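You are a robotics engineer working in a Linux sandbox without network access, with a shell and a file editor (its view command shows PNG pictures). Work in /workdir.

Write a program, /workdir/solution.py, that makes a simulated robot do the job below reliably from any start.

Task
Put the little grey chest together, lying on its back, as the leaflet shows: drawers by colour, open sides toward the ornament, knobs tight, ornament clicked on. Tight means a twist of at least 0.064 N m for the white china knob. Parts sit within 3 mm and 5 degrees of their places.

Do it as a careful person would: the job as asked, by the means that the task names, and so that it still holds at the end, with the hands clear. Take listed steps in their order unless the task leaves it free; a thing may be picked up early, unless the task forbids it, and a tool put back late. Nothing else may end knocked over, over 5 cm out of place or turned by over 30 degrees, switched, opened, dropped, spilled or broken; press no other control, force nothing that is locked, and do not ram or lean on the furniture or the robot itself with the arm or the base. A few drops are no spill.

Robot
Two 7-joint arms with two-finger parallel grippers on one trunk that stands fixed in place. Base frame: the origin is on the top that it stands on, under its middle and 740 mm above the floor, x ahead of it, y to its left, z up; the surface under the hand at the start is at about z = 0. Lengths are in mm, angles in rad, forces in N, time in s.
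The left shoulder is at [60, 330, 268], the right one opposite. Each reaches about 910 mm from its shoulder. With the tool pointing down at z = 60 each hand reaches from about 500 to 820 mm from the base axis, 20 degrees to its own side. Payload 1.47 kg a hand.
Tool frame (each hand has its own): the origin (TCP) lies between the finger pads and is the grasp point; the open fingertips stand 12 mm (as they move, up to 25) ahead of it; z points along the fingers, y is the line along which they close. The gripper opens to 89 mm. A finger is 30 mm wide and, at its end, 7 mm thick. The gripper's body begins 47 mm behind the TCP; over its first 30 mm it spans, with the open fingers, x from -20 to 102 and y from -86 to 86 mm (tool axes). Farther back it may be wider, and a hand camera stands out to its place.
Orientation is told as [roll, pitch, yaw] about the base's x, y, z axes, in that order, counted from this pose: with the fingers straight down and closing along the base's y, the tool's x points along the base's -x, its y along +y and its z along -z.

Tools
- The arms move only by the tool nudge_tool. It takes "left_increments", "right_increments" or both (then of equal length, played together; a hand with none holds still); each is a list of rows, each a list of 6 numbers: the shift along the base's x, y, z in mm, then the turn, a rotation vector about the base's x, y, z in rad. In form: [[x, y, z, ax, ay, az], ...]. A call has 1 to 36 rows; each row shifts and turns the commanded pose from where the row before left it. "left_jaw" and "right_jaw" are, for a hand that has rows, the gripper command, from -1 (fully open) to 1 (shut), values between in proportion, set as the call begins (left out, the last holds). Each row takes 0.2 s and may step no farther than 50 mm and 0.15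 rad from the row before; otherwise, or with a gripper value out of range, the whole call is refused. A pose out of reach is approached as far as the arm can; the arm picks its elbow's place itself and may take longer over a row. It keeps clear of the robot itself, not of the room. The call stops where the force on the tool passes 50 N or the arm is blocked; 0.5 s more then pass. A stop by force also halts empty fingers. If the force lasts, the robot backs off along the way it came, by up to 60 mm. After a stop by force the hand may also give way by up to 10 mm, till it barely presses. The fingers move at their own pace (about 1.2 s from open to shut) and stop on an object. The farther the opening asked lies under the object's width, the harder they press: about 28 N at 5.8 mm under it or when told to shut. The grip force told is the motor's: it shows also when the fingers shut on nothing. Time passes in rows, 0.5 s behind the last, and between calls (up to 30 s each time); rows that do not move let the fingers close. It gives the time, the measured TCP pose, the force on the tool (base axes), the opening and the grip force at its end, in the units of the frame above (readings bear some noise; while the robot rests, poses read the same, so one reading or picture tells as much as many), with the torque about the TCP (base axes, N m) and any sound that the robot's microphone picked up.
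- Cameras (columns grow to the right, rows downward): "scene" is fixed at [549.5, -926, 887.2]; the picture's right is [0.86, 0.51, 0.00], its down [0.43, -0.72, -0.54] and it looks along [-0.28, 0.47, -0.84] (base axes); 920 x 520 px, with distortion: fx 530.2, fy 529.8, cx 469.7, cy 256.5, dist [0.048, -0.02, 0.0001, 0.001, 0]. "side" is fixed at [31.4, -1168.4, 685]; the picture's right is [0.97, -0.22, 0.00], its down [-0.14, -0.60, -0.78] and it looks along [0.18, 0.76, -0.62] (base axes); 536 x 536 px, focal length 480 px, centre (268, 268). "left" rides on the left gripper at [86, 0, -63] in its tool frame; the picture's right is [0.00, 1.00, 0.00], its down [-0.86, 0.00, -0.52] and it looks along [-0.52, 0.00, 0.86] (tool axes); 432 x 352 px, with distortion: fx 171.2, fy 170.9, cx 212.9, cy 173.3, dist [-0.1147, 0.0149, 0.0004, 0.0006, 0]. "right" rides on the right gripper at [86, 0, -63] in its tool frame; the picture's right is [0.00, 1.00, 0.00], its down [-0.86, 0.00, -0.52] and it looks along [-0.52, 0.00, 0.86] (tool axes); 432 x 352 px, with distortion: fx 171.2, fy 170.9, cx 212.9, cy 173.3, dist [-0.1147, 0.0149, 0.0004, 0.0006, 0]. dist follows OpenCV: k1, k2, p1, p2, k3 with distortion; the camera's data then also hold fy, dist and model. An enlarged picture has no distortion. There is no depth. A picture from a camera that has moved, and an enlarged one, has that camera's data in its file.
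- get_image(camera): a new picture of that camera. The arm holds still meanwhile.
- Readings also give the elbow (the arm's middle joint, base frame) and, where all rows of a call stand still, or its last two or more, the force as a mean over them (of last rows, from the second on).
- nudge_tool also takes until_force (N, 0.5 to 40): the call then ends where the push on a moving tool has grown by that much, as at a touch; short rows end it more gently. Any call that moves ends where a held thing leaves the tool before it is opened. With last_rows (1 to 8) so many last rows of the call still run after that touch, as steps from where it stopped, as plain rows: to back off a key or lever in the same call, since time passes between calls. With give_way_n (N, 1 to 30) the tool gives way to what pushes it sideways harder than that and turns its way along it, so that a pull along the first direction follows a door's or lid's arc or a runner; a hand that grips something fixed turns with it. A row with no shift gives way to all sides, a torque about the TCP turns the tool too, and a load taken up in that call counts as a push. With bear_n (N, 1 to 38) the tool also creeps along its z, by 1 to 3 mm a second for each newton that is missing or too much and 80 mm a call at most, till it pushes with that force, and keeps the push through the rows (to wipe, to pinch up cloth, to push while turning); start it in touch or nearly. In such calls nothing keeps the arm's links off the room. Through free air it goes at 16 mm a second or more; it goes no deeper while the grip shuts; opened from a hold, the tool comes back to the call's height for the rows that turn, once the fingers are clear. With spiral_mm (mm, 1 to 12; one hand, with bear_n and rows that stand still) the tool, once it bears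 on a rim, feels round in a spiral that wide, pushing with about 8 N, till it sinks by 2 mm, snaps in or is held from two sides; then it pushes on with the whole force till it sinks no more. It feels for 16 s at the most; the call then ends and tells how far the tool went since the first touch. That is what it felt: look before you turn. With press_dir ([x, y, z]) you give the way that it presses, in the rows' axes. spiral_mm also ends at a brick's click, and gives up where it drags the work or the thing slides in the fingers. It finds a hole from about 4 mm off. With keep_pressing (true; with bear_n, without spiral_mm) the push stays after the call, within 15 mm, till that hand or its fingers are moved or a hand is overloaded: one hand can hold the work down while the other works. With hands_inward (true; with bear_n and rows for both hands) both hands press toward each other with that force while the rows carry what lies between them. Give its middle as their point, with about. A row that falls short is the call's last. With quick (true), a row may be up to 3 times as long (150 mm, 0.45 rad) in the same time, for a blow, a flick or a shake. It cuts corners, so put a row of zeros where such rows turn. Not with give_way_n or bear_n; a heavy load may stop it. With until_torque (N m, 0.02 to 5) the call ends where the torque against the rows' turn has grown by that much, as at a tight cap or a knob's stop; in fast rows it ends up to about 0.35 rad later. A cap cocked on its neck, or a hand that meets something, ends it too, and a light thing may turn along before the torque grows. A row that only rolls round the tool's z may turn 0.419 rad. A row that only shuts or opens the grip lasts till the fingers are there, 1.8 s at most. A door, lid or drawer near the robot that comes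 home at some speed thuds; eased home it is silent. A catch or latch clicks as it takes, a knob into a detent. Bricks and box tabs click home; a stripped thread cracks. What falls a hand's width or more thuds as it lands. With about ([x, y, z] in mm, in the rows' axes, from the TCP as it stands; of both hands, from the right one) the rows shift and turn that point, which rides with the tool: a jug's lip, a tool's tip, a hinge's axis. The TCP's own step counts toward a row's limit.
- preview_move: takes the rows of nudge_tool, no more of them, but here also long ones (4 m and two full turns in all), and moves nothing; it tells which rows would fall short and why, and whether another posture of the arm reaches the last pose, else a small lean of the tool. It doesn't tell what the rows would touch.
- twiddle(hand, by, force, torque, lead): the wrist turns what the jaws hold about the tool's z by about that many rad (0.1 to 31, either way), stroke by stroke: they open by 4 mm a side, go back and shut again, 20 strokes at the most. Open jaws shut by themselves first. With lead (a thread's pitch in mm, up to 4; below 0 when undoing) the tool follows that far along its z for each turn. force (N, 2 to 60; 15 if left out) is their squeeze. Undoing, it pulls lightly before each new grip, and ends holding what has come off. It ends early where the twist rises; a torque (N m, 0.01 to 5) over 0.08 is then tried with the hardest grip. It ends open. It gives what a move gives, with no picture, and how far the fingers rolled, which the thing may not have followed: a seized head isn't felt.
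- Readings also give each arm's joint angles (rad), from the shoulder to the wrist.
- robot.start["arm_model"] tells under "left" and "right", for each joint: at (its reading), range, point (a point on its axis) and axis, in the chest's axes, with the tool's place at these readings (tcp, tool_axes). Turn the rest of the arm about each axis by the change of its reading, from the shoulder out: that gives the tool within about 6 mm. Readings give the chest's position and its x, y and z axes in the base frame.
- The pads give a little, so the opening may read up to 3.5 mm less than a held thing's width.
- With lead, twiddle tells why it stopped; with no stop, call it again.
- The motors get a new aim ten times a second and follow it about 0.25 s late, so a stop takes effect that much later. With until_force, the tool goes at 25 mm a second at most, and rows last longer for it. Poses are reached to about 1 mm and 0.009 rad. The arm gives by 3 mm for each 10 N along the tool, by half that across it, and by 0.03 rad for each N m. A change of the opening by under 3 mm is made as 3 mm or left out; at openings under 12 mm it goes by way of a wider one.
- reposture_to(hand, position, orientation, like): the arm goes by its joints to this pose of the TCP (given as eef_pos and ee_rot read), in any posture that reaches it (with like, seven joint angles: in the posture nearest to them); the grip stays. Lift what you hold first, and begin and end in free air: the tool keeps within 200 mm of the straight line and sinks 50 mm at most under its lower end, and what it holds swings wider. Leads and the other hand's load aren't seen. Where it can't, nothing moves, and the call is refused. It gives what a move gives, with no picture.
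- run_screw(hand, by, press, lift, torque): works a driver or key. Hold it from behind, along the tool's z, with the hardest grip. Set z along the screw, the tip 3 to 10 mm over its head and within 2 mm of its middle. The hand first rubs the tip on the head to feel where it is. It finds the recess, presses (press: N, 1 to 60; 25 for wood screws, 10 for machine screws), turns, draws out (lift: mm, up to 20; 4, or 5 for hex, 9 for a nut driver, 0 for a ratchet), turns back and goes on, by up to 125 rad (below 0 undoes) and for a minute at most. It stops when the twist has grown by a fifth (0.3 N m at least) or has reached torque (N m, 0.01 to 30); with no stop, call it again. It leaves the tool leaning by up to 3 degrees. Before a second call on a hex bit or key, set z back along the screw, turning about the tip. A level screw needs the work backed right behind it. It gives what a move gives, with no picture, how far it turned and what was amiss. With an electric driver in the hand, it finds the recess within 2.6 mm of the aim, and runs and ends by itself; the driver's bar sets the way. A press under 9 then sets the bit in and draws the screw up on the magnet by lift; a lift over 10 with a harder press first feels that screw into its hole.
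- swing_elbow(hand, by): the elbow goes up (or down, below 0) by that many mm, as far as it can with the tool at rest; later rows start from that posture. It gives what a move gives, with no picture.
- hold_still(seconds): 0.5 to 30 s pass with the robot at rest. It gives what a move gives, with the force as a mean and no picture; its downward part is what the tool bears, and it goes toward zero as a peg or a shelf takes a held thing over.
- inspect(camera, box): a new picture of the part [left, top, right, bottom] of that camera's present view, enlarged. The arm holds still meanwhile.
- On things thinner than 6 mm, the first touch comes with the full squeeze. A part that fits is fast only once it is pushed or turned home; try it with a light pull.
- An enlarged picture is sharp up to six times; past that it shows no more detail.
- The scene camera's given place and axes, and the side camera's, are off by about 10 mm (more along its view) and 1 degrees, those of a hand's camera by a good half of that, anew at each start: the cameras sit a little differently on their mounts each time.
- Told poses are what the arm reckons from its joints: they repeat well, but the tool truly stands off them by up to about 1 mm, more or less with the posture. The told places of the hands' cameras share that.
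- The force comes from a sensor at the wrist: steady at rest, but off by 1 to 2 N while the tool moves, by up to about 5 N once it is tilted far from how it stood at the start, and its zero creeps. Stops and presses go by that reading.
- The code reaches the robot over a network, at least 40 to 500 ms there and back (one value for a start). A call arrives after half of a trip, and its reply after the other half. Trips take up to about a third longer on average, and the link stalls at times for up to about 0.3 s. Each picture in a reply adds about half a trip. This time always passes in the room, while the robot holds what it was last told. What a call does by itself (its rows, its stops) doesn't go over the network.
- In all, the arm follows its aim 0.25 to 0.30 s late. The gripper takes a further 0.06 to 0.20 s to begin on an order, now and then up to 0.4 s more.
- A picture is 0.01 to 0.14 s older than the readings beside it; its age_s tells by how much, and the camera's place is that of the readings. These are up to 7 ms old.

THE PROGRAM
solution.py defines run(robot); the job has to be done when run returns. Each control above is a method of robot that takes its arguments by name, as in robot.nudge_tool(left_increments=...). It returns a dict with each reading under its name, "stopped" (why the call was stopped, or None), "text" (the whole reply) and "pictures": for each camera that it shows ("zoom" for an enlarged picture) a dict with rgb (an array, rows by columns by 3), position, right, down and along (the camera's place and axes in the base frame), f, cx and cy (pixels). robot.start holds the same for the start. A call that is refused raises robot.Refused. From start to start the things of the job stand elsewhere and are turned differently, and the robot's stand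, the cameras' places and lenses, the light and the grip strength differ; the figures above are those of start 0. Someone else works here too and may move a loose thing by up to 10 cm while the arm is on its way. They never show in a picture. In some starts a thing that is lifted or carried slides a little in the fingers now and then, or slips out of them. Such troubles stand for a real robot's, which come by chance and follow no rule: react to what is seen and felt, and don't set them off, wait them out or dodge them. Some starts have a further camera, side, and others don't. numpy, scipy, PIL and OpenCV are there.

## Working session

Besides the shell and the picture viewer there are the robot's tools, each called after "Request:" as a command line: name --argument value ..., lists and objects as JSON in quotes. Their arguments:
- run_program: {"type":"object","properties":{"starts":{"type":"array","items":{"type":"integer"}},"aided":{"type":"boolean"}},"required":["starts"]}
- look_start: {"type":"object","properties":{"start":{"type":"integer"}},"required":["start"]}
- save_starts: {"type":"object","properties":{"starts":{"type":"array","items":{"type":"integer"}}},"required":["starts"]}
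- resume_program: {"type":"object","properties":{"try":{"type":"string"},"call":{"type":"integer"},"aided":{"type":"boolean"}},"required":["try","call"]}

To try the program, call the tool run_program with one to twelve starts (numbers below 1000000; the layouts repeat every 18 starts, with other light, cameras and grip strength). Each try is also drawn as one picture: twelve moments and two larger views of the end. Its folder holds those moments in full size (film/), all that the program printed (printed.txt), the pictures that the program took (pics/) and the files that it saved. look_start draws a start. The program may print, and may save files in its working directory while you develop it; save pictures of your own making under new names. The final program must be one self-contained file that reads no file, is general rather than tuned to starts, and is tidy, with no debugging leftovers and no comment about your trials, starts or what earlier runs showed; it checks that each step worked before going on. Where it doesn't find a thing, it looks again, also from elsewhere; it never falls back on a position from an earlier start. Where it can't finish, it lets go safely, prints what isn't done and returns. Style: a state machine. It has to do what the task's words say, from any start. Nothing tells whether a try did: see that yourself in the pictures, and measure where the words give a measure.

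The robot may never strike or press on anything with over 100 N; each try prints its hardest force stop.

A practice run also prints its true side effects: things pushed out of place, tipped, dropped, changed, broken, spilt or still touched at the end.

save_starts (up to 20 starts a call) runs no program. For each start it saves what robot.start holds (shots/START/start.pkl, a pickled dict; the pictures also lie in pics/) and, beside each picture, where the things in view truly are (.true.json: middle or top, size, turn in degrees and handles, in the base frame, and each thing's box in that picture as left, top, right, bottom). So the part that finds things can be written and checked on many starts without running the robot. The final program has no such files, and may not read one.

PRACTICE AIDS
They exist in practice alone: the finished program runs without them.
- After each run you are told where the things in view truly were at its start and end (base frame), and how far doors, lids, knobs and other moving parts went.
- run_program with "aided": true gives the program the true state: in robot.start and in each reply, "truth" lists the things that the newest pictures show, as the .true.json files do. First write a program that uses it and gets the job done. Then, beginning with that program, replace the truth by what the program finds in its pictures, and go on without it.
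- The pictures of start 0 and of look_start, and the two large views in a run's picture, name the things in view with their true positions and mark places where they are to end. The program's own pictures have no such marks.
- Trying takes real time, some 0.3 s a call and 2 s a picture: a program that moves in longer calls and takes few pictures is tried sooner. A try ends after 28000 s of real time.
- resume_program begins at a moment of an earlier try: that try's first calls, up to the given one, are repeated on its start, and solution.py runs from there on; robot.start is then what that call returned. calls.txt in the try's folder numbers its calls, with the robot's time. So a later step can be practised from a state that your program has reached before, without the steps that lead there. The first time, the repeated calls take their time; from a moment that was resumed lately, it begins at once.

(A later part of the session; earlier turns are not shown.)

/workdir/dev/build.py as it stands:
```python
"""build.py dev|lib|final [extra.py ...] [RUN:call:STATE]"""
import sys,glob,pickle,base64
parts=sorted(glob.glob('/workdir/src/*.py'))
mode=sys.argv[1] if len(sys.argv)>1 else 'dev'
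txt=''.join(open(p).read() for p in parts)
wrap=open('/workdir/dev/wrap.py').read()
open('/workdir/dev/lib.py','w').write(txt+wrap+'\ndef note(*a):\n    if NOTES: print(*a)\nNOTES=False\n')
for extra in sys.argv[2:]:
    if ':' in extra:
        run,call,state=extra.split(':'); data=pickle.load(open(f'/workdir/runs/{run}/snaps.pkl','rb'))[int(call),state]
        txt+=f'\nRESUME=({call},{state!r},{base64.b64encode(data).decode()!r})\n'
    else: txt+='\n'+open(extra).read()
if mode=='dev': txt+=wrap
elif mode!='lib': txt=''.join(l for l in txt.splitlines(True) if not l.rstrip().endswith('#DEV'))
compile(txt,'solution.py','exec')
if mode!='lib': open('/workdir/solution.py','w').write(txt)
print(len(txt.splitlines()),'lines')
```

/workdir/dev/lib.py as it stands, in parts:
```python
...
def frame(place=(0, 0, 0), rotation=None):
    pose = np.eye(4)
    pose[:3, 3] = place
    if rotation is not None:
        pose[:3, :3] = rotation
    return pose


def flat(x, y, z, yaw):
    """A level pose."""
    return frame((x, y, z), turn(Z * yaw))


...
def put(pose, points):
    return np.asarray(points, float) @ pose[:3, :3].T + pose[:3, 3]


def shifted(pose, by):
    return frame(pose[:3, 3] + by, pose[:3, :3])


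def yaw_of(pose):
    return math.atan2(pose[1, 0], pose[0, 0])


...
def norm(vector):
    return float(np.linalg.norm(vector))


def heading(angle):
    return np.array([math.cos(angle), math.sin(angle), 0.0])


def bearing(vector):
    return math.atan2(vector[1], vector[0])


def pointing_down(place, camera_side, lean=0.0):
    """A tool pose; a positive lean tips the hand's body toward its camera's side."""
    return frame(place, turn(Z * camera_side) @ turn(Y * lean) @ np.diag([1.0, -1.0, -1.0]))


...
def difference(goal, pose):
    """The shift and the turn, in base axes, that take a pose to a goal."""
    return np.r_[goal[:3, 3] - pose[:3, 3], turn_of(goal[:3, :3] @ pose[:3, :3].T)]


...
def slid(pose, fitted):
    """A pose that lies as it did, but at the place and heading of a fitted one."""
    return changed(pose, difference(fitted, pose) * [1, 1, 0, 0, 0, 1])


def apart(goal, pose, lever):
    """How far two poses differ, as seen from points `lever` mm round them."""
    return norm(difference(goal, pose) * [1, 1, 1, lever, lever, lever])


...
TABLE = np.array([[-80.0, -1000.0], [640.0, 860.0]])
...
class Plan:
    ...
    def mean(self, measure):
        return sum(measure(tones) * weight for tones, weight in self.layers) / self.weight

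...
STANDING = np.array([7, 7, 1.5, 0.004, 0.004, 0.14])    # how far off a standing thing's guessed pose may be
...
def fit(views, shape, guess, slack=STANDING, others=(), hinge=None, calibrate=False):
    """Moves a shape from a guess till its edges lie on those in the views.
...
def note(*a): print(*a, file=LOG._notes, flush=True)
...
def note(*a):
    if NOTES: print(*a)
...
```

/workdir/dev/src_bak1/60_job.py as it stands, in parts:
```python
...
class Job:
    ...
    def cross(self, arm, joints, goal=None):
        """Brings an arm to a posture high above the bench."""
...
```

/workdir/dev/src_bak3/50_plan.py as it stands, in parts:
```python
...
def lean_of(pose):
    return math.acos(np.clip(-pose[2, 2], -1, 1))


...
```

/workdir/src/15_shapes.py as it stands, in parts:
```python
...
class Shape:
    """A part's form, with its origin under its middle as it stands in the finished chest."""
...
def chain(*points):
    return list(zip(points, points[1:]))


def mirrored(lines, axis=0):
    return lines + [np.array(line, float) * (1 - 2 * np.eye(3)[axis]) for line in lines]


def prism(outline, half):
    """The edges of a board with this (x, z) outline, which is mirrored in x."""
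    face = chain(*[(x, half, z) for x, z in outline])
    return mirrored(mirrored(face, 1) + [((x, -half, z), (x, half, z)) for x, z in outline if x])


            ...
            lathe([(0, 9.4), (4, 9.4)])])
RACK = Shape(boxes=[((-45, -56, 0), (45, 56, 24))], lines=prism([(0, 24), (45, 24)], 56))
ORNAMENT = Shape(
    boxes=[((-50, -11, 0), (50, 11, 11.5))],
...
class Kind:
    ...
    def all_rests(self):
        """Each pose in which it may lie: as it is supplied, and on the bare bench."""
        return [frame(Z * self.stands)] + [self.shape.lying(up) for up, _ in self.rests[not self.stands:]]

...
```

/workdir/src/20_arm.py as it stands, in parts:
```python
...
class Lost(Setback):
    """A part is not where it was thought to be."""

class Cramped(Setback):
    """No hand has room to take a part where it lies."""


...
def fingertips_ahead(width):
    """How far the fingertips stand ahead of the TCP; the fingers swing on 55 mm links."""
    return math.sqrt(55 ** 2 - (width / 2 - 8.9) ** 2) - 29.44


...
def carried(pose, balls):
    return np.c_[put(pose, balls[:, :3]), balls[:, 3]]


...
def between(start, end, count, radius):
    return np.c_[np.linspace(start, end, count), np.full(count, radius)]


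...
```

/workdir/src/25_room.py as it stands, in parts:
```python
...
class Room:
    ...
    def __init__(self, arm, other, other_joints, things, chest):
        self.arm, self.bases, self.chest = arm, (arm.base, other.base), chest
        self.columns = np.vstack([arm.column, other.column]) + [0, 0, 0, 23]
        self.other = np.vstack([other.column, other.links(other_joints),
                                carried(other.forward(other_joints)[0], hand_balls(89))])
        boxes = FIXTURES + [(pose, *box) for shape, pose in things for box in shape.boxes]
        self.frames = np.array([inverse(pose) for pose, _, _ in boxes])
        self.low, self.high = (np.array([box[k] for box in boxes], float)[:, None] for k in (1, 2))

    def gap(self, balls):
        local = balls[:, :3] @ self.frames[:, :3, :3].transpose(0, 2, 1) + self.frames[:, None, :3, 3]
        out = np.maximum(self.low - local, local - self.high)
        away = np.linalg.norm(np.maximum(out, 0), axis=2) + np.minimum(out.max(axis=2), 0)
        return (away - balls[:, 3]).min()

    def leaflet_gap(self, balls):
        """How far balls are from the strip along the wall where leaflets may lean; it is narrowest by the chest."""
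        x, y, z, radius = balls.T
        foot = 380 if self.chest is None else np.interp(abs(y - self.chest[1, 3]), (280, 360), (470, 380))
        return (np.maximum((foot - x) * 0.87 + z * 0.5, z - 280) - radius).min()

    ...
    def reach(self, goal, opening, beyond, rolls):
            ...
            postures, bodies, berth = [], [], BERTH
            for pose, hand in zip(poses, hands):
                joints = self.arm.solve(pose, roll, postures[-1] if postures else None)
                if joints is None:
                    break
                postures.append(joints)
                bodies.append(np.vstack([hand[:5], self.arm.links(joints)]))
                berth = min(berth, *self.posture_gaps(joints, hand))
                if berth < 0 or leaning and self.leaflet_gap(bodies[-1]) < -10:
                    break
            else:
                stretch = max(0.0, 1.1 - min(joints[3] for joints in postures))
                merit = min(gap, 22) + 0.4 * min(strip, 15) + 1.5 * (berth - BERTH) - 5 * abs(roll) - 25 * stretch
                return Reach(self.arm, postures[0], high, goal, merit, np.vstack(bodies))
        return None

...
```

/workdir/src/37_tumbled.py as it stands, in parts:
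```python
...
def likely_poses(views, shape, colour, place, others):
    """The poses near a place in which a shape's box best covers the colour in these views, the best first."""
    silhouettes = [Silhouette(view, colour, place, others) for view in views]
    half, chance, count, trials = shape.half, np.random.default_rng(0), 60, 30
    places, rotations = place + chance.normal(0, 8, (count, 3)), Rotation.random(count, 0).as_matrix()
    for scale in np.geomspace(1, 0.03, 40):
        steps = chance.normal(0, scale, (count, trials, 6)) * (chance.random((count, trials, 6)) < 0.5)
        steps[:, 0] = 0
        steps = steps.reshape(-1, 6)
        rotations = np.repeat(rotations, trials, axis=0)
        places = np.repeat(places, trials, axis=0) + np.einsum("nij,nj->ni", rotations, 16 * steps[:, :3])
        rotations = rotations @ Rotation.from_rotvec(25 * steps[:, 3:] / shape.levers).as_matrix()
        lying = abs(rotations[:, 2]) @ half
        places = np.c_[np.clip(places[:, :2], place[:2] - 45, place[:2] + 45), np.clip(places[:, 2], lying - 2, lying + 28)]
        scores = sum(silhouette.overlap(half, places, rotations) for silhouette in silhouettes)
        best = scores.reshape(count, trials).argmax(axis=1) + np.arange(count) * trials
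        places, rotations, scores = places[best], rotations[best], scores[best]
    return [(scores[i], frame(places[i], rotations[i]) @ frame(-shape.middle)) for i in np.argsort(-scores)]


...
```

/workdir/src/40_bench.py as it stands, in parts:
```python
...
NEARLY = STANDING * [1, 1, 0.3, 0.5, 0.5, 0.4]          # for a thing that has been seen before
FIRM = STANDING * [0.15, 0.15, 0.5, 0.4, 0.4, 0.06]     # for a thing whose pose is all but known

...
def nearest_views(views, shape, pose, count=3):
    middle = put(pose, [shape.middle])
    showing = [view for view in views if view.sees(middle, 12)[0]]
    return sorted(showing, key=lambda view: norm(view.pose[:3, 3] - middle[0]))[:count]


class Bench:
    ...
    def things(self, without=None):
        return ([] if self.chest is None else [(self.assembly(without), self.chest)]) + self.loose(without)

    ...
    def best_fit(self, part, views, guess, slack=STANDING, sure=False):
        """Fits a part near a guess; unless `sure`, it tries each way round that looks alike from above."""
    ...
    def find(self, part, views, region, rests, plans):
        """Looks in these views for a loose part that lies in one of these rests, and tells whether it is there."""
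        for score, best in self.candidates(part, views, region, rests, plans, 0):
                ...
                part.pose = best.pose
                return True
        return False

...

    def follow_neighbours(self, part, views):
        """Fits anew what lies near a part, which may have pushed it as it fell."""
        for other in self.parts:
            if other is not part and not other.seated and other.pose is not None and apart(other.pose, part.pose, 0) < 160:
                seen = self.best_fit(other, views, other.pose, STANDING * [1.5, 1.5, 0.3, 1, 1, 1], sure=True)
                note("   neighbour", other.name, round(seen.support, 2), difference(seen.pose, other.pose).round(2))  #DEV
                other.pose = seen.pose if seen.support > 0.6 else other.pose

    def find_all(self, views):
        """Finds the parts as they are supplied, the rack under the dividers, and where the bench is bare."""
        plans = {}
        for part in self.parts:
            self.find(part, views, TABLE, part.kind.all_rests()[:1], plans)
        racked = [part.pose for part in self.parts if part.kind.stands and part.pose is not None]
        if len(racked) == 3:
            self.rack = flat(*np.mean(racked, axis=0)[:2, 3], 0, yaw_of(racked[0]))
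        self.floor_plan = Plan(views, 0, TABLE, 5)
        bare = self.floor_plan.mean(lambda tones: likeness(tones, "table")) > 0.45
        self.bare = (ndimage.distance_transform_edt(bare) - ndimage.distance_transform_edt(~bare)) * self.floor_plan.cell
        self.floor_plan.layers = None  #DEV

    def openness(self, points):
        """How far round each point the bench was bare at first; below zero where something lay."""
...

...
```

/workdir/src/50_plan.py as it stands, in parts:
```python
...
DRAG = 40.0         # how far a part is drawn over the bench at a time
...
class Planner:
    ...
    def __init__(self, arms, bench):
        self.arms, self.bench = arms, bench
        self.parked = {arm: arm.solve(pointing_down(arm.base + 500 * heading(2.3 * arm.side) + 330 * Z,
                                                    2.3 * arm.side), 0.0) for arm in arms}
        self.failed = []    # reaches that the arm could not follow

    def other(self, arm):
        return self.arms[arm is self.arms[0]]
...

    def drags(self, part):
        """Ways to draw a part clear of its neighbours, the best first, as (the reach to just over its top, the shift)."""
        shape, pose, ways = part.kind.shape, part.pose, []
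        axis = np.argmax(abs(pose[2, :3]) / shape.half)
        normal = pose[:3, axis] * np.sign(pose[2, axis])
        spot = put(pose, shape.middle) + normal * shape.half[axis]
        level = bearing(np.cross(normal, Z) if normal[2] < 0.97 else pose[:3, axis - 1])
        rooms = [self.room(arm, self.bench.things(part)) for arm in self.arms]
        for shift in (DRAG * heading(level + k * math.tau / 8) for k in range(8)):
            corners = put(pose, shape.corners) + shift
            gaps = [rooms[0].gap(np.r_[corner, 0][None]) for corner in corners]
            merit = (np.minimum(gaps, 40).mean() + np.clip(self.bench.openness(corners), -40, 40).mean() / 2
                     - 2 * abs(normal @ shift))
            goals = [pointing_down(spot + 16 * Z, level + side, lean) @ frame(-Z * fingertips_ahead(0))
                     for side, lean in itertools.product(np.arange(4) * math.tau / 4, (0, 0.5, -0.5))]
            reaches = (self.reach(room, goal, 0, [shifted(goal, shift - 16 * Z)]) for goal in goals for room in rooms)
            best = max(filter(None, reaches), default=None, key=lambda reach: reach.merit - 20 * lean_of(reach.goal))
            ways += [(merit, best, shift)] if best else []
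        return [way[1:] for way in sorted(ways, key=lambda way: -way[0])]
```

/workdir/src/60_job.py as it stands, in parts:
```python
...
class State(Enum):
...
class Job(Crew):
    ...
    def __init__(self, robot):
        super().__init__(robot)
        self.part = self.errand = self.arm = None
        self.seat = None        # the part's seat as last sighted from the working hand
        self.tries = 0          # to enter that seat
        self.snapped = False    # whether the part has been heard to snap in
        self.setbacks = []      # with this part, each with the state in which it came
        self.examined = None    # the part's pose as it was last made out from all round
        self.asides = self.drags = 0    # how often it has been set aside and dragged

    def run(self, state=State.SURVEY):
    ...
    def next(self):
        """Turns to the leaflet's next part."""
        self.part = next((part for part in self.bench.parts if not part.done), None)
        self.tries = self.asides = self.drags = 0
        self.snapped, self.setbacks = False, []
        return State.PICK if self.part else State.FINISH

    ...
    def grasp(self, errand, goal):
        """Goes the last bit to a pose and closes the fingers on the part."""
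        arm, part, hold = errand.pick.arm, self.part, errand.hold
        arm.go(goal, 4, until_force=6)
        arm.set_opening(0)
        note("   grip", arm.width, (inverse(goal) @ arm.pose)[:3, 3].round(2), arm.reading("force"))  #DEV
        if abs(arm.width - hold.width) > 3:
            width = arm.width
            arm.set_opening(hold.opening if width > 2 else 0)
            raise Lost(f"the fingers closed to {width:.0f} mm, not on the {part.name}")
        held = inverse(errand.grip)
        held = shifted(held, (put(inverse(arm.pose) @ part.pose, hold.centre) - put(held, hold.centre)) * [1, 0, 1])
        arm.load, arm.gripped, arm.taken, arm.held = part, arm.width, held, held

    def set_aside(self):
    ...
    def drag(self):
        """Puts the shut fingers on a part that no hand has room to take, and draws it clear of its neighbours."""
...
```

```bash
cd /workdir; sed -n 270,530p src/60_job.py; cat dev/t47.py; cat dev/wrap.py
```

```text
    def insert(self):
        """Lowers the part into its seat and lets go; where it catches, it is lifted and aimed anew."""
        arm, part, kind = self.arm, self.part, self.part.kind
        entry = shifted(self.entry_pose(), self.seat[:3, :2] @ TRIES[self.tries % len(TRIES)])
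        top, free_torque = entry[2, 3], arm.reading("ft_torque")
        tips = put(entry, [(x, 0, fingertips_ahead(arm.width)) for x in (-15, 15)])[:, 2].min()
        way = min(tips - (self.seat[2, 3] - part.seat[2, 3]) - kind.floor, kind.entry - part.seat[2, 3] + 2)
        arm.settle(shifted(entry, 2.5 * Z), put(arm.held, kind.shape.corners[::2]), 0.5)
        note("   aimed", self.foot_error(), arm.reading("force"), arm.reading("ft_torque"))  #DEV
        arm.sink_to(top - min(way, 4), 0.6, until_force=3)
        caught = norm((arm.reading("ft_torque") - free_torque)[:2]) > 0.18 or top - arm.pose[2, 3] < 2.2
        note("   first", not caught, self.foot_error(), arm.reading("force"), arm.reading("ft_torque") - free_torque, bool(arm.reply["stopped"]))  #DEV
        if not caught or kind in (KNOBS, ORNAMENTS):
            arm.sink_to(top - way, 2 if kind.home > 4 else 1, until_force=6)
            note("   down", self.foot_error(), arm.reading("force"), arm.reading("ft_torque") - free_torque, bool(arm.reply["stopped"]))  #DEV
        if top - arm.pose[2, 3] < kind.home:
            arm.sink_to(top + kind.hover, 5)
            self.tries += 1
            if self.tries % 7 == 0:
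                raise Setback(f"the {part.name} does not go in")
            return State.AIM
        if arm.pose[2, 3] < top - way - 0.7:
            arm.sink_to(top - way, 2)
        part.seated, part.pose, arm.load = True, arm.pose @ arm.held, None
        if kind is not KNOBS:
            self.let_go()
        return self.fastening()

    def let_go(self):
        self.arm.load = None
        self.arm.set_opening(self.errand.hold.width + 10)

    def foot_error(self):  #DEV
        e = inverse(at_entry(self.part, self.seat, self.errand.twin)) @ self.arm.pose @ self.arm.held  #DEV
        return np.r_[e[:3, 3], 1e3 * turn_of(e[:3, :3])].round(1)  #DEV
  #DEV
    def fastening(self):
        """The state that follows once the part has been let go in its seat."""
        return {KNOBS: State.TIGHTEN, ORNAMENTS: State.CLICK}.get(self.part.kind, State.CHECK)

    def tighten(self):
        """Screws the knob down till the wrist feels it tight."""
        arm, slide = self.arm, self.arm.held[2, 3] - inverse(self.errand.grip)[2, 3]
        for angle in (2, 12, 12, 12, 12, 12):
            reply = arm.call("twiddle", hand=arm.name, by=angle, lead=THREAD, torque=TIGHT)
            note("   twiddle", self.foot_error(), reply.get("fingers rolled"), reply.get("strokes"), reply["stopped"])  #DEV
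            if "rose to the torque" in (reply["stopped"] or ""):
                return State.CHECK
            if reply["stopped"]:
                raise Blocked(f"the screwing stopped: {reply['stopped']}")
            height = max(arm.aim[2, 3] - slide, KNOBS.floor + fingertips_ahead(0))
            arm.go(pointing_down([*self.seat[:2, 3], height], yaw_of(self.errand.place.goal)), 4, until_force=15)
            arm.held, slide = inverse(self.errand.grip), 0
        raise Setback(f"the {self.part.name} does not come tight")

    def press(self, force=None):
        """Feels how far the part's top stands above its place, then pushes on it with this force, if any."""
        arm, part = self.arm, self.part
        x, opening = part.kind.press
        level = part.seat[2, 3] + part.kind.shape.high[2] + fingertips_ahead(opening)
        clear = max(put(part.pose, part.kind.shape.corners)[:, 2].max() + fingertips_ahead(0), level) + 6
        arm.sink_to(max(clear, arm.aim[2, 3]), 10)
        arm.go(pointing_down(put(self.seat, x * X) * [1, 1, 0] + clear * Z, yaw_of(arm.aim)), 10, until_force=15)
        arm.set_opening(opening)
        arm.sink_to(level - 6, 1.5, until_force=4)
        proud = arm.pose[2, 3] - level
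        part.pose = self.seat @ flat(0, 0, max(proud, 0), self.errand.twin)
        note("   press", force, round(proud, 2), arm.reading("force"))  #DEV
        if force:
            self.snapped |= "snap" in arm.rows([np.zeros(6)] * 10, bear_n=force)["text"]
            note("   pressed", round(arm.pose[2, 3] - level, 2), arm.reading("force"), self.snapped)  #DEV
            arm.sink_to(arm.aim[2, 3] + 4 + SAG * force, 5)
        return proud

    def click(self):
        """Presses the ornament onto its pegs till it snaps."""
        for force in (33, 38):
            if not self.snapped:
                self.press(force)
        if not self.snapped:
            raise Setback("the ornament did not click")
        return State.CHECK

    def check(self):
        """Feels whether the part's top is where it belongs, and pushes it home if it stands proud."""
        part, proud = self.part, self.press()
        if proud > 2 and part.kind is not KNOBS:
            self.press(15)
            proud = self.press()
        if proud > 2:
            raise Setback(f"the {part.name} stands {proud:.0f} mm too high")
        if proud < -4:
            part.seated = False
            raise Lost(f"the {part.name} is not in its seat")
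        part.done = True
        return State.NEXT

    # ---- when something goes wrong

    def recover(self):
        """Chooses what to do about the last setback."""
        part, (state, trouble) = self.part, self.setbacks[-1]
        if state is State.FINISH:
            return State.STOP
        if len(self.setbacks) > (PATIENCE if part else 3):
            return State.FINISH
        if part is None:
            return State.SURVEY
        if issubclass(trouble, ChestLost):
            return State.FIND_CHEST
        if self.arm and self.arm.load:
            return State.REROUTE
        if part.seated:
            if trouble is not Setback:
                self.planner.failed.append(self.errand.place)
            stuck = trouble is Setback and state is not State.PULL_OUT and not self.snapped
            return State.PULL_OUT if stuck else State.REVISIT
        if issubclass(trouble, Lost) and state in (State.AIM, State.INSERT) and part.kind is not KNOBS:
            part.seated = True      # it may have dropped into its seat
            return self.fastening()
        if trouble is Cramped:
            return State.DRAG if part.pose is self.examined else State.FIND_PART
        return State.FIND_PART if trouble is Lost or state is State.DRAG else State.PICK

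    def find_part(self):
        """Looks for the part round where it was last seen, then farther afield; likely places are seen from close by."""
        part, bench, passed = self.part, self.bench, []
        last, part.pose = bench.chest if part.pose is None else part.pose, None
        for views, region in self.sweep(last):
            for _, guess in itertools.islice(bench.candidates(part, views, region, part.kind.all_rests(), {}, 0.65), 4):
                place = put(guess.pose, part.kind.shape.middle)
                if all(norm(place - other) > 25 for other in passed):
                    passed.append(place)
                    if self.examine(guess.pose, [view for view in views if view.sees(place[None])[0]]):
                        return State.PICK
        part.pose = last
        raise Lost(f"the {part.name} is not in sight")

    def examine(self, guess, wide):
        """Adds pictures from all round a guessed pose to these, and tells whether they show the part."""
        part, close = self.part, []
        place = put(guess, part.kind.shape.middle)
        for arm in sorted(self.arms, key=lambda arm: abs(norm(arm.base - place) - 350)):
            if len(close) < 2:
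                self.rise(arm)
                arm.set_opening(89)
                for view in self.look_round(arm, place, (0, 1.5, 3.0, -1.5)):
                    if view.sees(place[None])[0]:
                        wide.append(view)
                        close += self.look_closely(arm, put(guess, part.kind.shape.surround(25)))
        found = bool(wide) and self.bench.make_out(part, wide, close, guess)
        note("   examined", found, len(wide), len(close), place.round(), found and put(part.pose, part.kind.shape.middle).round(1), found and part.pose[2, :3].round(2))  #DEV
        self.examined = part.pose
        if found:
            self.bench.follow_neighbours(part, wide + close)
        return found

    def drag(self):
        """Puts the shut fingers on a part that no hand has room to take, and draws it clear of its neighbours."""
        ways = self.planner.drags(self.part)
        if not ways:
            raise Lost(f"no hand gets at the {self.part.name}")
        reach, shift = ways[self.drags // 2 % len(ways)]
        note("   drag", len(ways), reach.arm.name, reach.goal[:3, 3].round(), shift.round())  #DEV
        arm = self.arm = reach.arm
        self.drags += 1
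        self.rise(arm)
        arm.set_opening(0)
        self.come_near(reach)
        with self.following(reach):
            arm.go(reach.goal, 8, until_force=6)
        arm.sink_to(max(reach.goal[2, 3] - 45, fingertips_ahead(0) + 1), 1.5, until_force=3)
        arm.rows([np.zeros(6)] * 3 + [np.r_[shift / 16, 0, 0, 0]] * 16, bear_n=3, press_dir=[0, 0, -1])
        arm.sink_to(reach.near[2, 3], 10)
        self.part.pose = shifted(self.part.pose, shift)
        return State.FIND_PART

    def find_chest(self):
        """Looks for the chest round where it was last seen, then farther afield."""
        self.rise(self.arm)
        if not any(self.bench.find_chest(*sight) for sight in self.sweep(self.bench.chest)):
            raise ChestLost("the chest is not in sight")
        return State.REROUTE

    def reroute(self):
        """Finds another way for the held part: on to where it was bound, or to the bench to be taken anew."""
        part, errand, planner, (state, _) = self.part, self.errand, self.planner, self.setbacks[-1]
        if not self.arm.load:
            return State.REVISIT if part.seated else State.PICK
        ways = [planner.to_other_hand if errand.onward else planner.to_seat] if errand.aside is None else []
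        ways.insert(0 if state is State.INSERT or len(self.setbacks) % 3 == 0 else 1, planner.to_bench)
        self.errand = next(filter(None, (way(part, errand) for way in ways)), errand)
        return self.delivery()

    def straddle(self):
        """Feels for the part in its seat, and returns the pose in which the open fingers would have it between them."""
        arm, part = self.arm, self.part
        if self.press() < -4:
            part.seated = False
            raise Lost(f"the {part.name} is not in its seat")
        goal, arm.held = part.pose @ self.errand.grip, inverse(self.errand.grip)
        arm.sink_to(arm.pose[2, 3] + 8, 4)
        self.let_go()
        arm.go(shifted(goal, Z * (arm.aim[2, 3] - goal[2, 3])), 6, until_force=15)
        goal[2, 3] = max(goal[2, 3], part.kind.floor + fingertips_ahead(self.errand.hold.width))
        return goal

    def revisit(self):
        """Comes back, in another posture if need be, to a part that has been let go in its seat."""
        self.let_go()
        self.errand = self.planner.to_seat(self.part, self.errand) or self.errand
        self.carry()
        if self.part.kind is KNOBS:
            self.arm.go(self.straddle(), 4, until_force=6)
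        return self.fastening()

    def pull_out(self):
        """Takes a part that has not gone home out of its seat again."""
        arm, part, kind, goal = self.arm, self.part, self.part.kind, self.straddle()
        if kind is KNOBS:
            arm.go(goal, 4, until_force=6)
            for _ in range(2):
                if arm.call("twiddle", hand=arm.name, by=-22, lead=-THREAD)["stopped"]:
                    break
            goal, part.pose = arm.aim, arm.aim @ inverse(self.errand.grip)
        self.grasp(self.errand, goal)
        if not arm.sink_to(self.entry_pose()[2, 3] + kind.hover, 3, until_force=12):
            self.let_go()
            raise Setback(f"the {part.name} holds fast")
        part.seated = False
        self.tries += 1
        return State.AIM

    def finish(self):
        """Puts down whatever is still held and takes the hands away."""
        arm, part = self.arm, self.part
        if arm and arm.load:
            with suppress(Setback, self.robot.Refused):
                self.errand = self.planner.to_bench(part, self.errand) or self.errand
                if self.errand.aside is not None:
                    self.set_aside()
        if arm and arm.load:
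            arm.load = None
            arm.sink_to(0, 4, until_force=4)
        if arm and part:
            self.let_go()
            arm.sink_to(max(arm.aim[2, 3], TRAVEL), 20)
            arm.way_in = None
        for arm in self.arms:
            self.park(arm)
        return State.STOP


def run(robot):
    Job(robot).run()
from t23 import *
def rack(L,W,g,H):
    ridges=[(-W,-40-g),(-40+g,-g),(g,40-g),(40+g,W)]
    return Shape(boxes=[((-L,-W,0),(L,W,8))]+[((-L,a,0),(L,b,H)) for a,b in ridges],
      lines=[l for a,b in ridges for l in chain((-L,a,H),(L,a,H),(L,b,H),(-L,b,H),(-L,a,H))]+chain((-L,-W,0),(L,-W,0),(L,W,0),(-L,W,0),(-L,-W,0)))
if __name__=='__main__':
  D=[]
  for run,which in [('025_start10',(1,2)),('025_start11',(0,))]:
    k=0
    for st,name,p1,p2,J,es in states(run):
        if st=='FIND_PART' and 'left short' in name:
            if k in which:
                J=J(); es=es(); B=J['bench']; M={a.name:a.mount for a in J['arms']}
                V=[mkview(e,M[e['cam']]) for e in es]
                V=[v for v in V if v.sees(put(B.rack,RACK.middle)[None])[0]]
                D.append((V,B.rack,[t for t in B.things(J['part']) if t[0] is not RACK]))
            k+=1
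  def score(p):
    S=rack(*p); out=[]
    for V,pose,oth in D:
        f=fit(V,S,pose,STANDING*[1.5,1.5,.3,1,1,1],oth); f=fit(V,S,f.pose,STANDING*[.4,.4,.1,1,1,.3],oth); out.append((f.support,difference(f.pose,pose)[[0,1,5]].round(2)))
    return out
  p=[45,52,3.5,24]
  for it in range(2):
    for i,steps in enumerate(([-6,-4,-2,0,2,4,6],[-4,-2,0,2,4],[-.5,0,.5,1],[-4,-2,0,2,4])):
        R=[(np.mean([s for s,_ in score(q)]),q) for q in ([x+d/(1+it*1.0)*(j==i) for j,x in enumerate(p)] for d in steps)]
        print([round(r[0],2) for r in R]); p=max(R)[1]
    print(p,score(p),flush=True)
  V,pose,oth=D[0]; S=rack(*p); f=fit(V,S,pose,STANDING*[1.5,1.5,.3,1,1,1],oth)
  cv2.imwrite('../v/a.png',np.hstack([cv2.resize(draw(v,[(S,f.pose)],3,oth,True),(490,400)) for v in V[2:5]])[...,::-1])


# ---- dev only: call log ----
import json as _json, time as _time, traceback as _tb, pickle as _pk, io as _io, base64 as _b64, zlib as _zl
np.set_printoptions(suppress=True, linewidth=250, precision=3, legacy='1.25') if np.__version__ >= '2' else np.set_printoptions(suppress=True, linewidth=250, precision=3)
class _Logged:
    def __init__(s, robot):
        s._r = robot; s.start = robot.start; s.Refused = robot.Refused; s._f = open('log.jsonl', 'w'); s._n = 0; s._ok = 0; s.clock = robot.start['clock']
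        s._t0 = _time.time(); s.truth = robot.start.get('truth'); s._put('start', {}, robot.start, 0); s._notes = open('notes.txt', 'w'); s._snaps = {}
    def _put(s, name, kw, r, dt):
        d = {k: v for k, v in r.items() if k not in ('pictures',)}
        d['pictures'] = {c: {k: v for k, v in p.items() if k != 'rgb'} for c, p in (r.get('pictures') or {}).items()}
        if r.get('truth'): s.truth = r['truth']
        s.clock = r.get('clock', s.clock)
        s._f.write(_json.dumps(dict(n=s._n, name=name, kw=kw, reply=d, dt=round(dt, 2), t=round(_time.time() - s._t0, 1)), default=lambda o: o.tolist() if hasattr(o, 'tolist') else str(o)) + '\n'); s._f.flush()
    def __getattr__(s, name):
        def call(**kw):
            t = _time.time(); s._n += 1
            try: r = getattr(s._r, name)(**kw)
            except s.Refused as e:
                s._put(name, kw, {'refused': str(e)}, _time.time() - t); raise
            s._ok += 1; s._put(name, kw, r, _time.time() - t); return r
        return call
def note(*a): print(*a, file=LOG._notes, flush=True)
def _consts(): return {k: v for k, v in globals().items() if isinstance(v, (Kind, Shape))}
def _freeze(job):
    names = {id(v): k for k, v in _consts().items()}
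    class P(_pk.Pickler):
        def persistent_id(s, o):
            if id(o) in names: return names[id(o)]
            if o is job.robot: return 'robot'
            if isinstance(o, (View, BaseException)) or (isinstance(o, dict) and 'rgb' in o): return 'none'
            if isinstance(o, type) and globals().get(o.__name__) is o: return 'class ' + o.__name__
    f = _io.BytesIO(); P(f).dump(job.__dict__); return _zl.compress(f.getvalue())
def _thaw(data, robot):
    class U(_pk.Unpickler):
        def persistent_load(s, k): return robot if k == 'robot' else None if k == 'none' else globals()[k.split()[-1]]
    return U(_io.BytesIO(_zl.decompress(data))).load()
def snapshot(job, state):
    note(f"[{LOG.clock:.0f}s n{LOG._n} c{LOG._ok} r{_time.time() - LOG._t0:.0f}] {state.name}", job.part.name if job.part else "")
    LOG._snaps[LOG._ok, state.name] = _freeze(job)
    _pk.dump(LOG._snaps, open('snaps.pkl', 'wb'))
_run = globals().get('_run', run)
def run(robot):
    global LOG
    LOG = _Logged(robot)
    try:
        if 'RESUME' in globals():
            LOG._ok = RESUME[0]; job = Job(LOG); job.__dict__.update(_thaw(_b64.b64decode(RESUME[2]), LOG))
            for arm in job.arms: arm.reply = robot.start if 'left_eef_pos' in robot.start else arm.reply
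            globals().get('probe', lambda job, state: job.run(state))(job, State[RESUME[1]])
        else: _run(LOG)
    except Exception: print(_tb.format_exc()); note(_tb.format_exc())
    print('real time', round(_time.time() - LOG._t0), 'calls', LOG._n)
```

```bash
cd /workdir; cp -r src dev/src_bak4; cat > /tmp/e1.py <<'EOF'
from dev.ed import *
sub('20_arm.py','''class Cramped(Setback):''','''class Missed(Lost, Blocked):
    """The fingers did not close on a part as they should."""


class Cramped(Setback):''')
sub('15_shapes.py','''RACK = Shape(boxes=[((-45, -56, 0), (45, 56, 24))], lines=prism([(0, 24), (45, 24)], 56))
''','''RIDGES = [(-55, -44), (-36, -4), (4, 36), (44, 55)]     # of the rack in which the dividers are supplied
RACK = Shape(
    boxes=[((-50, -55, 0), (50, 55, 8))] + [((-50, a, 0), (50, b, 23.5)) for a, b in RIDGES],
    lines=mirrored([line for a, b, z in [(-55, 55, 0)] + [(*ridge, 23.5) for ridge in RIDGES]
                    for line in chain((0, a, z), (50, a, z), (50, b, z), (0, b, z))]))
''')
sub('40_bench.py','''FIRM = STANDING''','''PUSHED = STANDING * [1.5, 1.5, 0.3, 1, 1, 1]            # for a thing that may have been pushed a little
FIRM = STANDING''')
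between('40_bench.py','    def follow_neighbours','        self.floor_plan = Plan','''    def fit_rack(self, views, guesses):
        """Fits the rack near the best of these guesses, if the views bear that out."""
        others = [thing for thing in self.things() if thing[0] is not RACK]
        fits = [fit(nearest_views(views, RACK, pose, 4), RACK, pose, PUSHED, others) for pose in guesses]
        best = max(fits, key=lambda one: one.evidence)
        note("   rack", np.array([one.support for one in fits]), difference(best.pose, guesses[0]).round(2))  #DEV
        if best.support > 0.6:
            self.rack = slid(np.eye(4), best.pose)

    def follow_neighbours(self, part, views):
        """Fits anew what lies near a part, which may have pushed it as it fell."""
        if self.rack is not None and apart(self.rack, part.pose, 0) < 200:
            self.fit_rack(views, [self.rack])
        for other in self.parts:
            loose = other is not part and not other.seated and other.pose is not None
            if loose and apart(other.pose, part.pose, 0) < 160:
                seen = self.best_fit(other, views, other.pose, PUSHED, sure=True)
                note("   neighbour", other.name, round(seen.support, 2), difference(seen.pose, other.pose).round(2))  #DEV
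                other.pose = seen.pose if seen.support > 0.6 else other.pose

    def find_all(self, views):
        """Finds the parts as they are supplied, the rack under the dividers, and where the bench is bare."""
        plans = {}
        for part in self.parts:
            self.find(part, views, TABLE, part.kind.all_rests()[:1], plans)
        racked = [part.pose for part in self.parts if part.kind.stands and part.pose is not None]
        if racked:
            self.rack = flat(*np.mean(racked, axis=0)[:2, 3], 0, yaw_of(racked[0]))
            self.fit_rack(views, [self.rack @ frame(y * Y) for y in (0, -20, 20, -40, 40)])
''')
sub('37_tumbled.py','''    half, chance, count, trials = shape.half, np.random.default_rng(0), 60, 30
    places, rotations = place + chance.normal(0, 8, (count, 3)), Rotation.random(count, 0).as_matrix()
''','''    half, chance, count, trials = shape.half, np.random.default_rng(0), 60, 30
    reach, pile = 35 + 0.5 * half.max(), 75 if half.min() < 5 else 28   # a board may lie across other things
    places, rotations = place + chance.normal(0, reach / 6, (count, 3)), Rotation.random(count, 0).as_matrix()
''','''        places = np.c_[np.clip(places[:, :2], place[:2] - 45, place[:2] + 45), np.clip(places[:, 2], lying - 2, lying + 28)]
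''','''        places[:, :2] = np.clip(places[:, :2], place[:2] - reach, place[:2] + reach)
        places[:, 2] = np.clip(places[:, 2], lying - 2, lying + pile)
''')
sub('25_room.py','''        self.arm, self.bases, self.chest = arm, (arm.base, other.base), chest
''','''        self.arm, self.bases, self.chest = arm, (arm.base, other.base), chest
        self.trespass = 10.0    # how far a leaning hand and its arm may get into the leaflets' strip
''','''self.leaflet_gap(bodies[-1]) < -10:''','''self.leaflet_gap(bodies[-1]) < -self.trespass:''')
sub('50_plan.py','''        self.failed = []    # reaches that the arm could not follow
''','''        self.failed = []    # reaches that the arm could not follow
        self.dragged = []   # the poses from which parts have been dragged, each with the shift
''')
between('50_plan.py','    def drags(self, part)',None,'''    def drag(self, part):
        """The best untried way to draw a part clear of its neighbours: the reach to just over it, and the shift."""
        shape, pose, ways = part.kind.shape, part.pose, []
        axis = np.argmax(abs(pose[2, :3]) / shape.half)
        normal = pose[:3, axis] * np.sign(pose[2, axis])
        spot, balls = put(pose, shape.middle) + normal * shape.half[axis], carried(pose, shape.balls())
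        level = bearing(np.cross(normal, Z) if normal[2] < 0.97 else pose[:3, axis - 1])
        rooms = [self.room(arm, self.bench.things(part)) for arm in self.arms]
        for room in rooms:
            room.trespass -= min(room.leaflet_gap(balls), 0)
        for shift in (DRAG * heading(level + k * math.tau / 8) for k in range(8)):
            corners, moved = put(pose, shape.corners) + shift, balls + np.r_[shift, 0]
            gaps = [room.gap(np.r_[corner, 0][None]) for corner in corners]
            merit = (np.minimum(gaps, 40).mean() + np.clip(self.bench.openness(corners), -40, 40).mean() / 2
                     + 2 * min(room.gap((balls + moved) / 2), 0) + min(room.leaflet_gap(moved), 30) / 2
                     - 2 * abs(normal @ shift)
                     - 100 * sum(apart(old, pose, 0) < 15 and norm(by - shift) < 20 for old, by in self.dragged))
            ways.append((merit, shift))
        goals = [pointing_down(spot + 16 * Z, level + side, lean) @ frame(-Z * fingertips_ahead(0))
                 for side, lean in itertools.product(np.arange(4) * math.tau / 4, (0, 0.5, -0.5))]
        for _, shift in sorted(ways, key=lambda way: -way[0]):
            reaches = (self.reach(room, goal, 0, [shifted(goal, shift - 16 * Z)]) for goal in goals for room in rooms)
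            best = max(filter(None, reaches), default=None, key=lambda reach: reach.merit - 20 * lean_of(reach.goal))
            if best:
                self.dragged.append((pose, shift))
                return best, shift
        raise Lost(f"no hand gets at the {part.name}")
''')
sub('60_job.py','''        self.asides = self.drags = 0    # how often it has been set aside and dragged
''','''        self.asides = 0         # how often it has been set aside
        self.misses = 0         # how often a hand has failed to take it as it now lies
''','self.tries = self.asides = self.drags = 0','self.tries = self.asides = self.misses = 0',
'''            return State.FIND_PART
        errand = self.errand = self.planner.errand(part)
''','''            return State.FIND_PART
        if self.misses > 1 and part.pose is self.examined and part.pose[2, 2] < 0.99:
            return State.DRAG
        errand = self.errand = self.planner.errand(part)
''','''            raise Lost(f"the fingers closed to''','''            raise Missed(f"the fingers closed to''',
'''        arm.load, arm.gripped, arm.taken, arm.held = part, arm.width, held, held
''','''        arm.load, arm.gripped, arm.taken, arm.held, self.misses = part, arm.width, held, held, 0
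''',
'''        return State.FIND_PART if trouble is Lost or state is State.DRAG else State.PICK
''','''        self.misses += state is State.PICK and issubclass(trouble, Blocked)
        return State.FIND_PART if issubclass(trouble, Lost) or state is State.DRAG or self.misses else State.PICK
''','''        ways = self.planner.drags(self.part)
        if not ways:
            raise Lost(f"no hand gets at the {self.part.name}")
        reach, shift = ways[self.drags // 2 % len(ways)]
        note("   drag", len(ways), reach.arm.name, reach.goal[:3, 3].round(), shift.round())  #DEV
        arm = self.arm = reach.arm
        self.drags += 1
''','''        self.misses = 0
        reach, shift = self.planner.drag(self.part)
        note("   drag", reach.arm.name, reach.goal[:3, 3].round(), shift.round())  #DEV
        arm = self.arm = reach.arm
''')
EOF
python /tmp/e1.py; python dev/build.py lib; cat dev/t23.py; cat dev/t41.py; cat dev/t46.py
```

```text
2159 lines
from util import *
import re
np.set_printoptions(suppress=True,linewidth=200,precision=2)
def states(run):
    snaps=pickle.load(open(f'/workdir/runs/{run}/snaps.pkl','rb'))
    L=re.findall(r'\[\d+s n(\d+) c(\d+) r\d+\] (\w+) ?(.*)',open(f'/workdir/runs/{run}/notes.txt').read())
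    for i,((n,c,st,name),(n2,*_)) in enumerate(zip(L,L[1:])):
        yield st,name,L[i-1][2],L[i-2][2],(lambda c=c,st=st:lib._thaw(snaps[int(c),st],None)),(lambda n=n,n2=n2:load('/workdir/runs/'+run,lambda e:int(n)<e['n']<=int(n2)))
def orn(a,b,h): return Shape(boxes=[((-a,-b,0),(a,b,h))],lines=prism([(0,0),(a,0),(a,h),(0,h)],b))
if __name__=='__main__':
  G=[]
  for run in ['020_start48','020_start37','020_start39']:
    k=0
    for st,name,p1,p2,J,es in states(run):
        if name=='ornament' and st=='AIM' and p1=='CARRY' and p2=='PICK' and k<3:
            k+=1; J=J(); es=es(); arm=J['arm']; e=[e for e in es if e['kind']=='zoom'][0]
            T=toolpose(e['state'],arm.name); G.append((run[-2:],[mkview(e,arm.mount)],T,arm.held))
  pickle.dump(G,open('/tmp/G.pkl','wb'))
  for dims in ((49.75,10.7,11),(50,11,11),(50,11,12),(50,10.8,12),(50,11,13)):
    S=orn(*dims); print(dims)
    for r,V,T,held in G:
        hinge=T@frame(Z*(fingertips_ahead(22)-6))
        f=fit(V,S,T@held,np.array([2.1,2.1,.05,.001,.001,.004]),hinge=hinge); v=V[0]
        E=Edges(v,v.pose,S,f.pose,(),f.pose); o,c=E.nearest(1.5); p,t=outline(v,v.pose,S,f.pose,()); near=np.sign((inverse(f.pose)@v.pose)[0,3])
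        def m(mask,ax): 
            mask=mask&(c>.3); return np.median((o/E.by_pose[:,ax]*np.sign(p[:,ax]))[mask]) if mask.sum()>1 else np.nan
        ends=abs(t[:,1])>.9; side=(abs(t[:,0])>.9)&(p[:,2]>5)
        g=fit(V,S,f.pose,np.array([3,.5,3,.001,.002,.004]),hinge=hinge)
        with np.errstate(all='ignore'): print('  ',r,np.array([m(ends&(p[:,0]*near>0)&(p[:,2]<1),0),m(ends&(p[:,0]*near>0)&(p[:,2]>1),0),m(ends&(p[:,0]*near<0),0),(m(side&(p[:,0]*near>0)&(p[:,1]>0),1)+m(side&(p[:,0]*near>0)&(p[:,1]<0),1))/2,(m(side&(p[:,0]*near<0)&(p[:,1]>0),1)+m(side&(p[:,0]*near<0)&(p[:,1]<0),1))/2]),round(f.support,2),difference(inverse(T)@f.pose,held)[:3],difference(inverse(T)@g.pose,held)[:3],round(g.support,2))
from t38 import *
from t39f import survey_rack
lib.NOTES=len(sys.argv)>2
for r,n,h,t,d,J,es in drops(RUNS,sys.argv[1]):
    J=J(); es=es(); part=J['part']; bench=J['bench']; shape=part.kind.shape
    if not t: continue
    at=np.array(t['centre']); last=frame(at-np.array(d.strip('[]').split(),float))
    W=vs(J,[e for e in es if e['kind']!='zoom']); zoom=vs(J,[e for e in es if e['kind']=='zoom']); t0=time.time()
    C=list(itertools.islice(bench.candidates(part,W[:2],region_round(last,260),part.kind.all_rests(),{},.6),6))
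    k=[i for i,(s,f) in enumerate(C) if norm((put(f.pose,shape.middle)-at)[:2])<25]
    if not k or not zoom: print(r[9:],n[:8],'not a candidate',at,t.get('tilt'),len(zoom),[round(s,2) for s,f in C]); continue
    s,f=C[k[0]]; wide=[v for v in W if v.sees(at[None])[0]]
    ok=bench.make_out(part,wide,zoom,f.pose)
    print(r[9:],n[:8],'rank',k[0],round(s,2),round(f.support,2),'true',t.get('tilt',0),t['yaw'],'fit',ok and (round(np.degrees(np.arccos(np.clip(part.pose[2,2],-1,1)))),(put(part.pose,shape.middle)-at).round(1).tolist()),len(wide),round(time.time()-t0),'s',flush=True)
import re,sys,glob,numpy as np
for f in sorted(glob.glob(f'/workdir/runs/{sys.argv[1]}*/notes.txt')):
    last=None;d=None;name=''
    for l in open(f):
        m=re.match(r'\[.* n(\d+) .*\] (\w+) (.*)',l)
        if m: name=m[3]; n=m[1]
        A=[np.array(x.split(),float) for x in re.findall(r'\[([-\d. e]+)\]',l)] if l.startswith(('   examined True','   drag')) else None
        if l.startswith('   drag'): d=(A[1],n,l.split()[2])
        if l.startswith('   examined True'):
            if d is not None: print(f[14:-10][4:],d[1],d[2][0],name[:7],'at',last[0].round(),'tilt',last[1],'want',d[0][:2],'got',(A[1]-last[0]).round()[:2],'along %.0f'%((A[1]-last[0])@d[0]/40)); d=None
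            last=A[1:]
```

```bash
cd /workdir; cat > /tmp/e2.py <<'EOF'
from dev.ed import *
sub('60_job.py',''' or state is State.DRAG or self.misses else''',''' or state is State.DRAG else''')
EOF
python /tmp/e2.py; python dev/build.py lib; cat dev/util.py; cat dev/t38.py | head -40; ls runs | tr '\n' ' '
```

```text
2159 lines
from load import *
import lib
from lib import *
from tile import tile
import pickle,time
class _R:
    def __init__(s,st): s.start=st
def arms_at(start,state):
    A=[Arm(_R(start),n) for n in('left','right')]
    for a in A: a.reply=state
    return A
def balls_at(start,state): return np.vstack([a.body() for a in arms_at(start,state)])
def mkview(e,mount=np.eye(4),start=None):
    return View(e['pic'],mount,balls_at(start or e['start'],e['state']))
def draw(v,items,k=2,others=(),crop=None):
    im=cv2.resize(np.clip(v.image,0,255).astype(np.uint8),None,fx=k,fy=k,interpolation=cv2.INTER_CUBIC)
    allu=[]
    for shape,pose in items:
        E=Edges(v,v.pose,shape,pose,[o for o in others if o[1] is not pose],pose)
        if not len(E.pixels): continue
        o,c=E.nearest(.8); ok=(c>.25)&(abs(o)<2.5*np.hypot(.35,.12*E.scale)); allu.append(E.pixels)
        for u,g in zip(E.pixels,ok): cv2.circle(im,tuple(int(x) for x in ((u+.5)*k-.5)*16),20,(0,255,0) if g else (255,0,0),-1,cv2.LINE_AA,4)
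    if crop and allu:
        u=np.vstack(allu)*k; c=(u.min(0)+u.max(0))/2; h=max((u.max(0)-u.min(0)).max()/2+15,60)
        im=cv2.getRectSubPix(im,(int(h*2.45),int(h*2)),tuple(c))
    return im
def pstr(T): return f'{T[:3,3].round(2)} rot {Rotation.from_matrix(T[:3,:3]).as_euler("xyz").round(4)}'
def mstr(M): return f'{M[:3,3].round(2)} {(turn_of(M[:3,:3])*1e3).round(1)}'
from drops import *
import sys
def cases(word,hard=True):
  for r,n,h,t,d,J,es in drops(RUNS,word):
    if not t or hard and t.get('tilt',0) in (0,4,5,8,90) and t['centre'][2] not in (57,32): continue
    J=J(); es=es(); part=J['part']; at=np.array(t['centre'])
    # put the earlier dropped parts where the truth has them, if upright
    for p in J['bench'].parts:
        if p.pose is None and p is not part and p.kind in (LONG_DIVIDERS,SHORT_DIVIDERS) and (r,p.name) in FOUND: p.pose=FOUND[r,p.name]
    yield r,n,t,J,part,at,vs(J,[e for e in es if e['kind']!='zoom']),vs(J,[e for e in es if e['kind']=='zoom'])
try: FOUND=pickle.load(open('/tmp/found.pkl','rb'))
except: FOUND={}
if __name__=='__main__':
  for word in sys.argv[1:]:
    for r,n,t,J,part,at,wide,zoom in cases(word):
        t0=time.time(); shape=part.kind.shape
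        P=likely_poses(wide,shape,part.colour,at+[8,-8,10],J['bench'].things(part))
        print(r[9:],n,t['tilt'],len(wide),round(time.time()-t0,1),'s')
        print('    ',' | '.join(f"{s:.0f} d{norm(put(p,shape.middle)-at):.0f} t{np.degrees(np.arccos(abs(p[2,2]))):.0f}" for s,p in P[:40:4]),flush=True)
002_start6 003_start1 004_start0 005_start6 006_start6 007_start6 008_start6 009_start6 010_start6 011_start6 012_start6 013_start10 014_start18 014_start19 014_start20 014_start21 014_start22 014_start23 014_start24 014_start25 014_start26 015_start27 015_start28 015_start29 015_start30 015_start31 015_start32 015_start33 015_start34 015_start35 016_start38 016_start42 016_start46 016_start53 017_start46 018_start38 018_start42 018_start46 018_start53 019_start0 019_start3 020_start37 020_start39 020_start40 020_start48 021_start39 022_start41 022_start43 022_start44 022_start45 022_start47 022_start49 022_start50 022_start51 023_start0 023_start12 023_start13 023_start16 023_start3 023_start5 023_start7 023_start9 024_start1 024_start10 024_start11 024_start14 024_start2 024_start4 024_start6 024_start8 025_start1 025_start10 025_start11 025_start14 025_start15 025_start2 025_start4 025_start8 
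```

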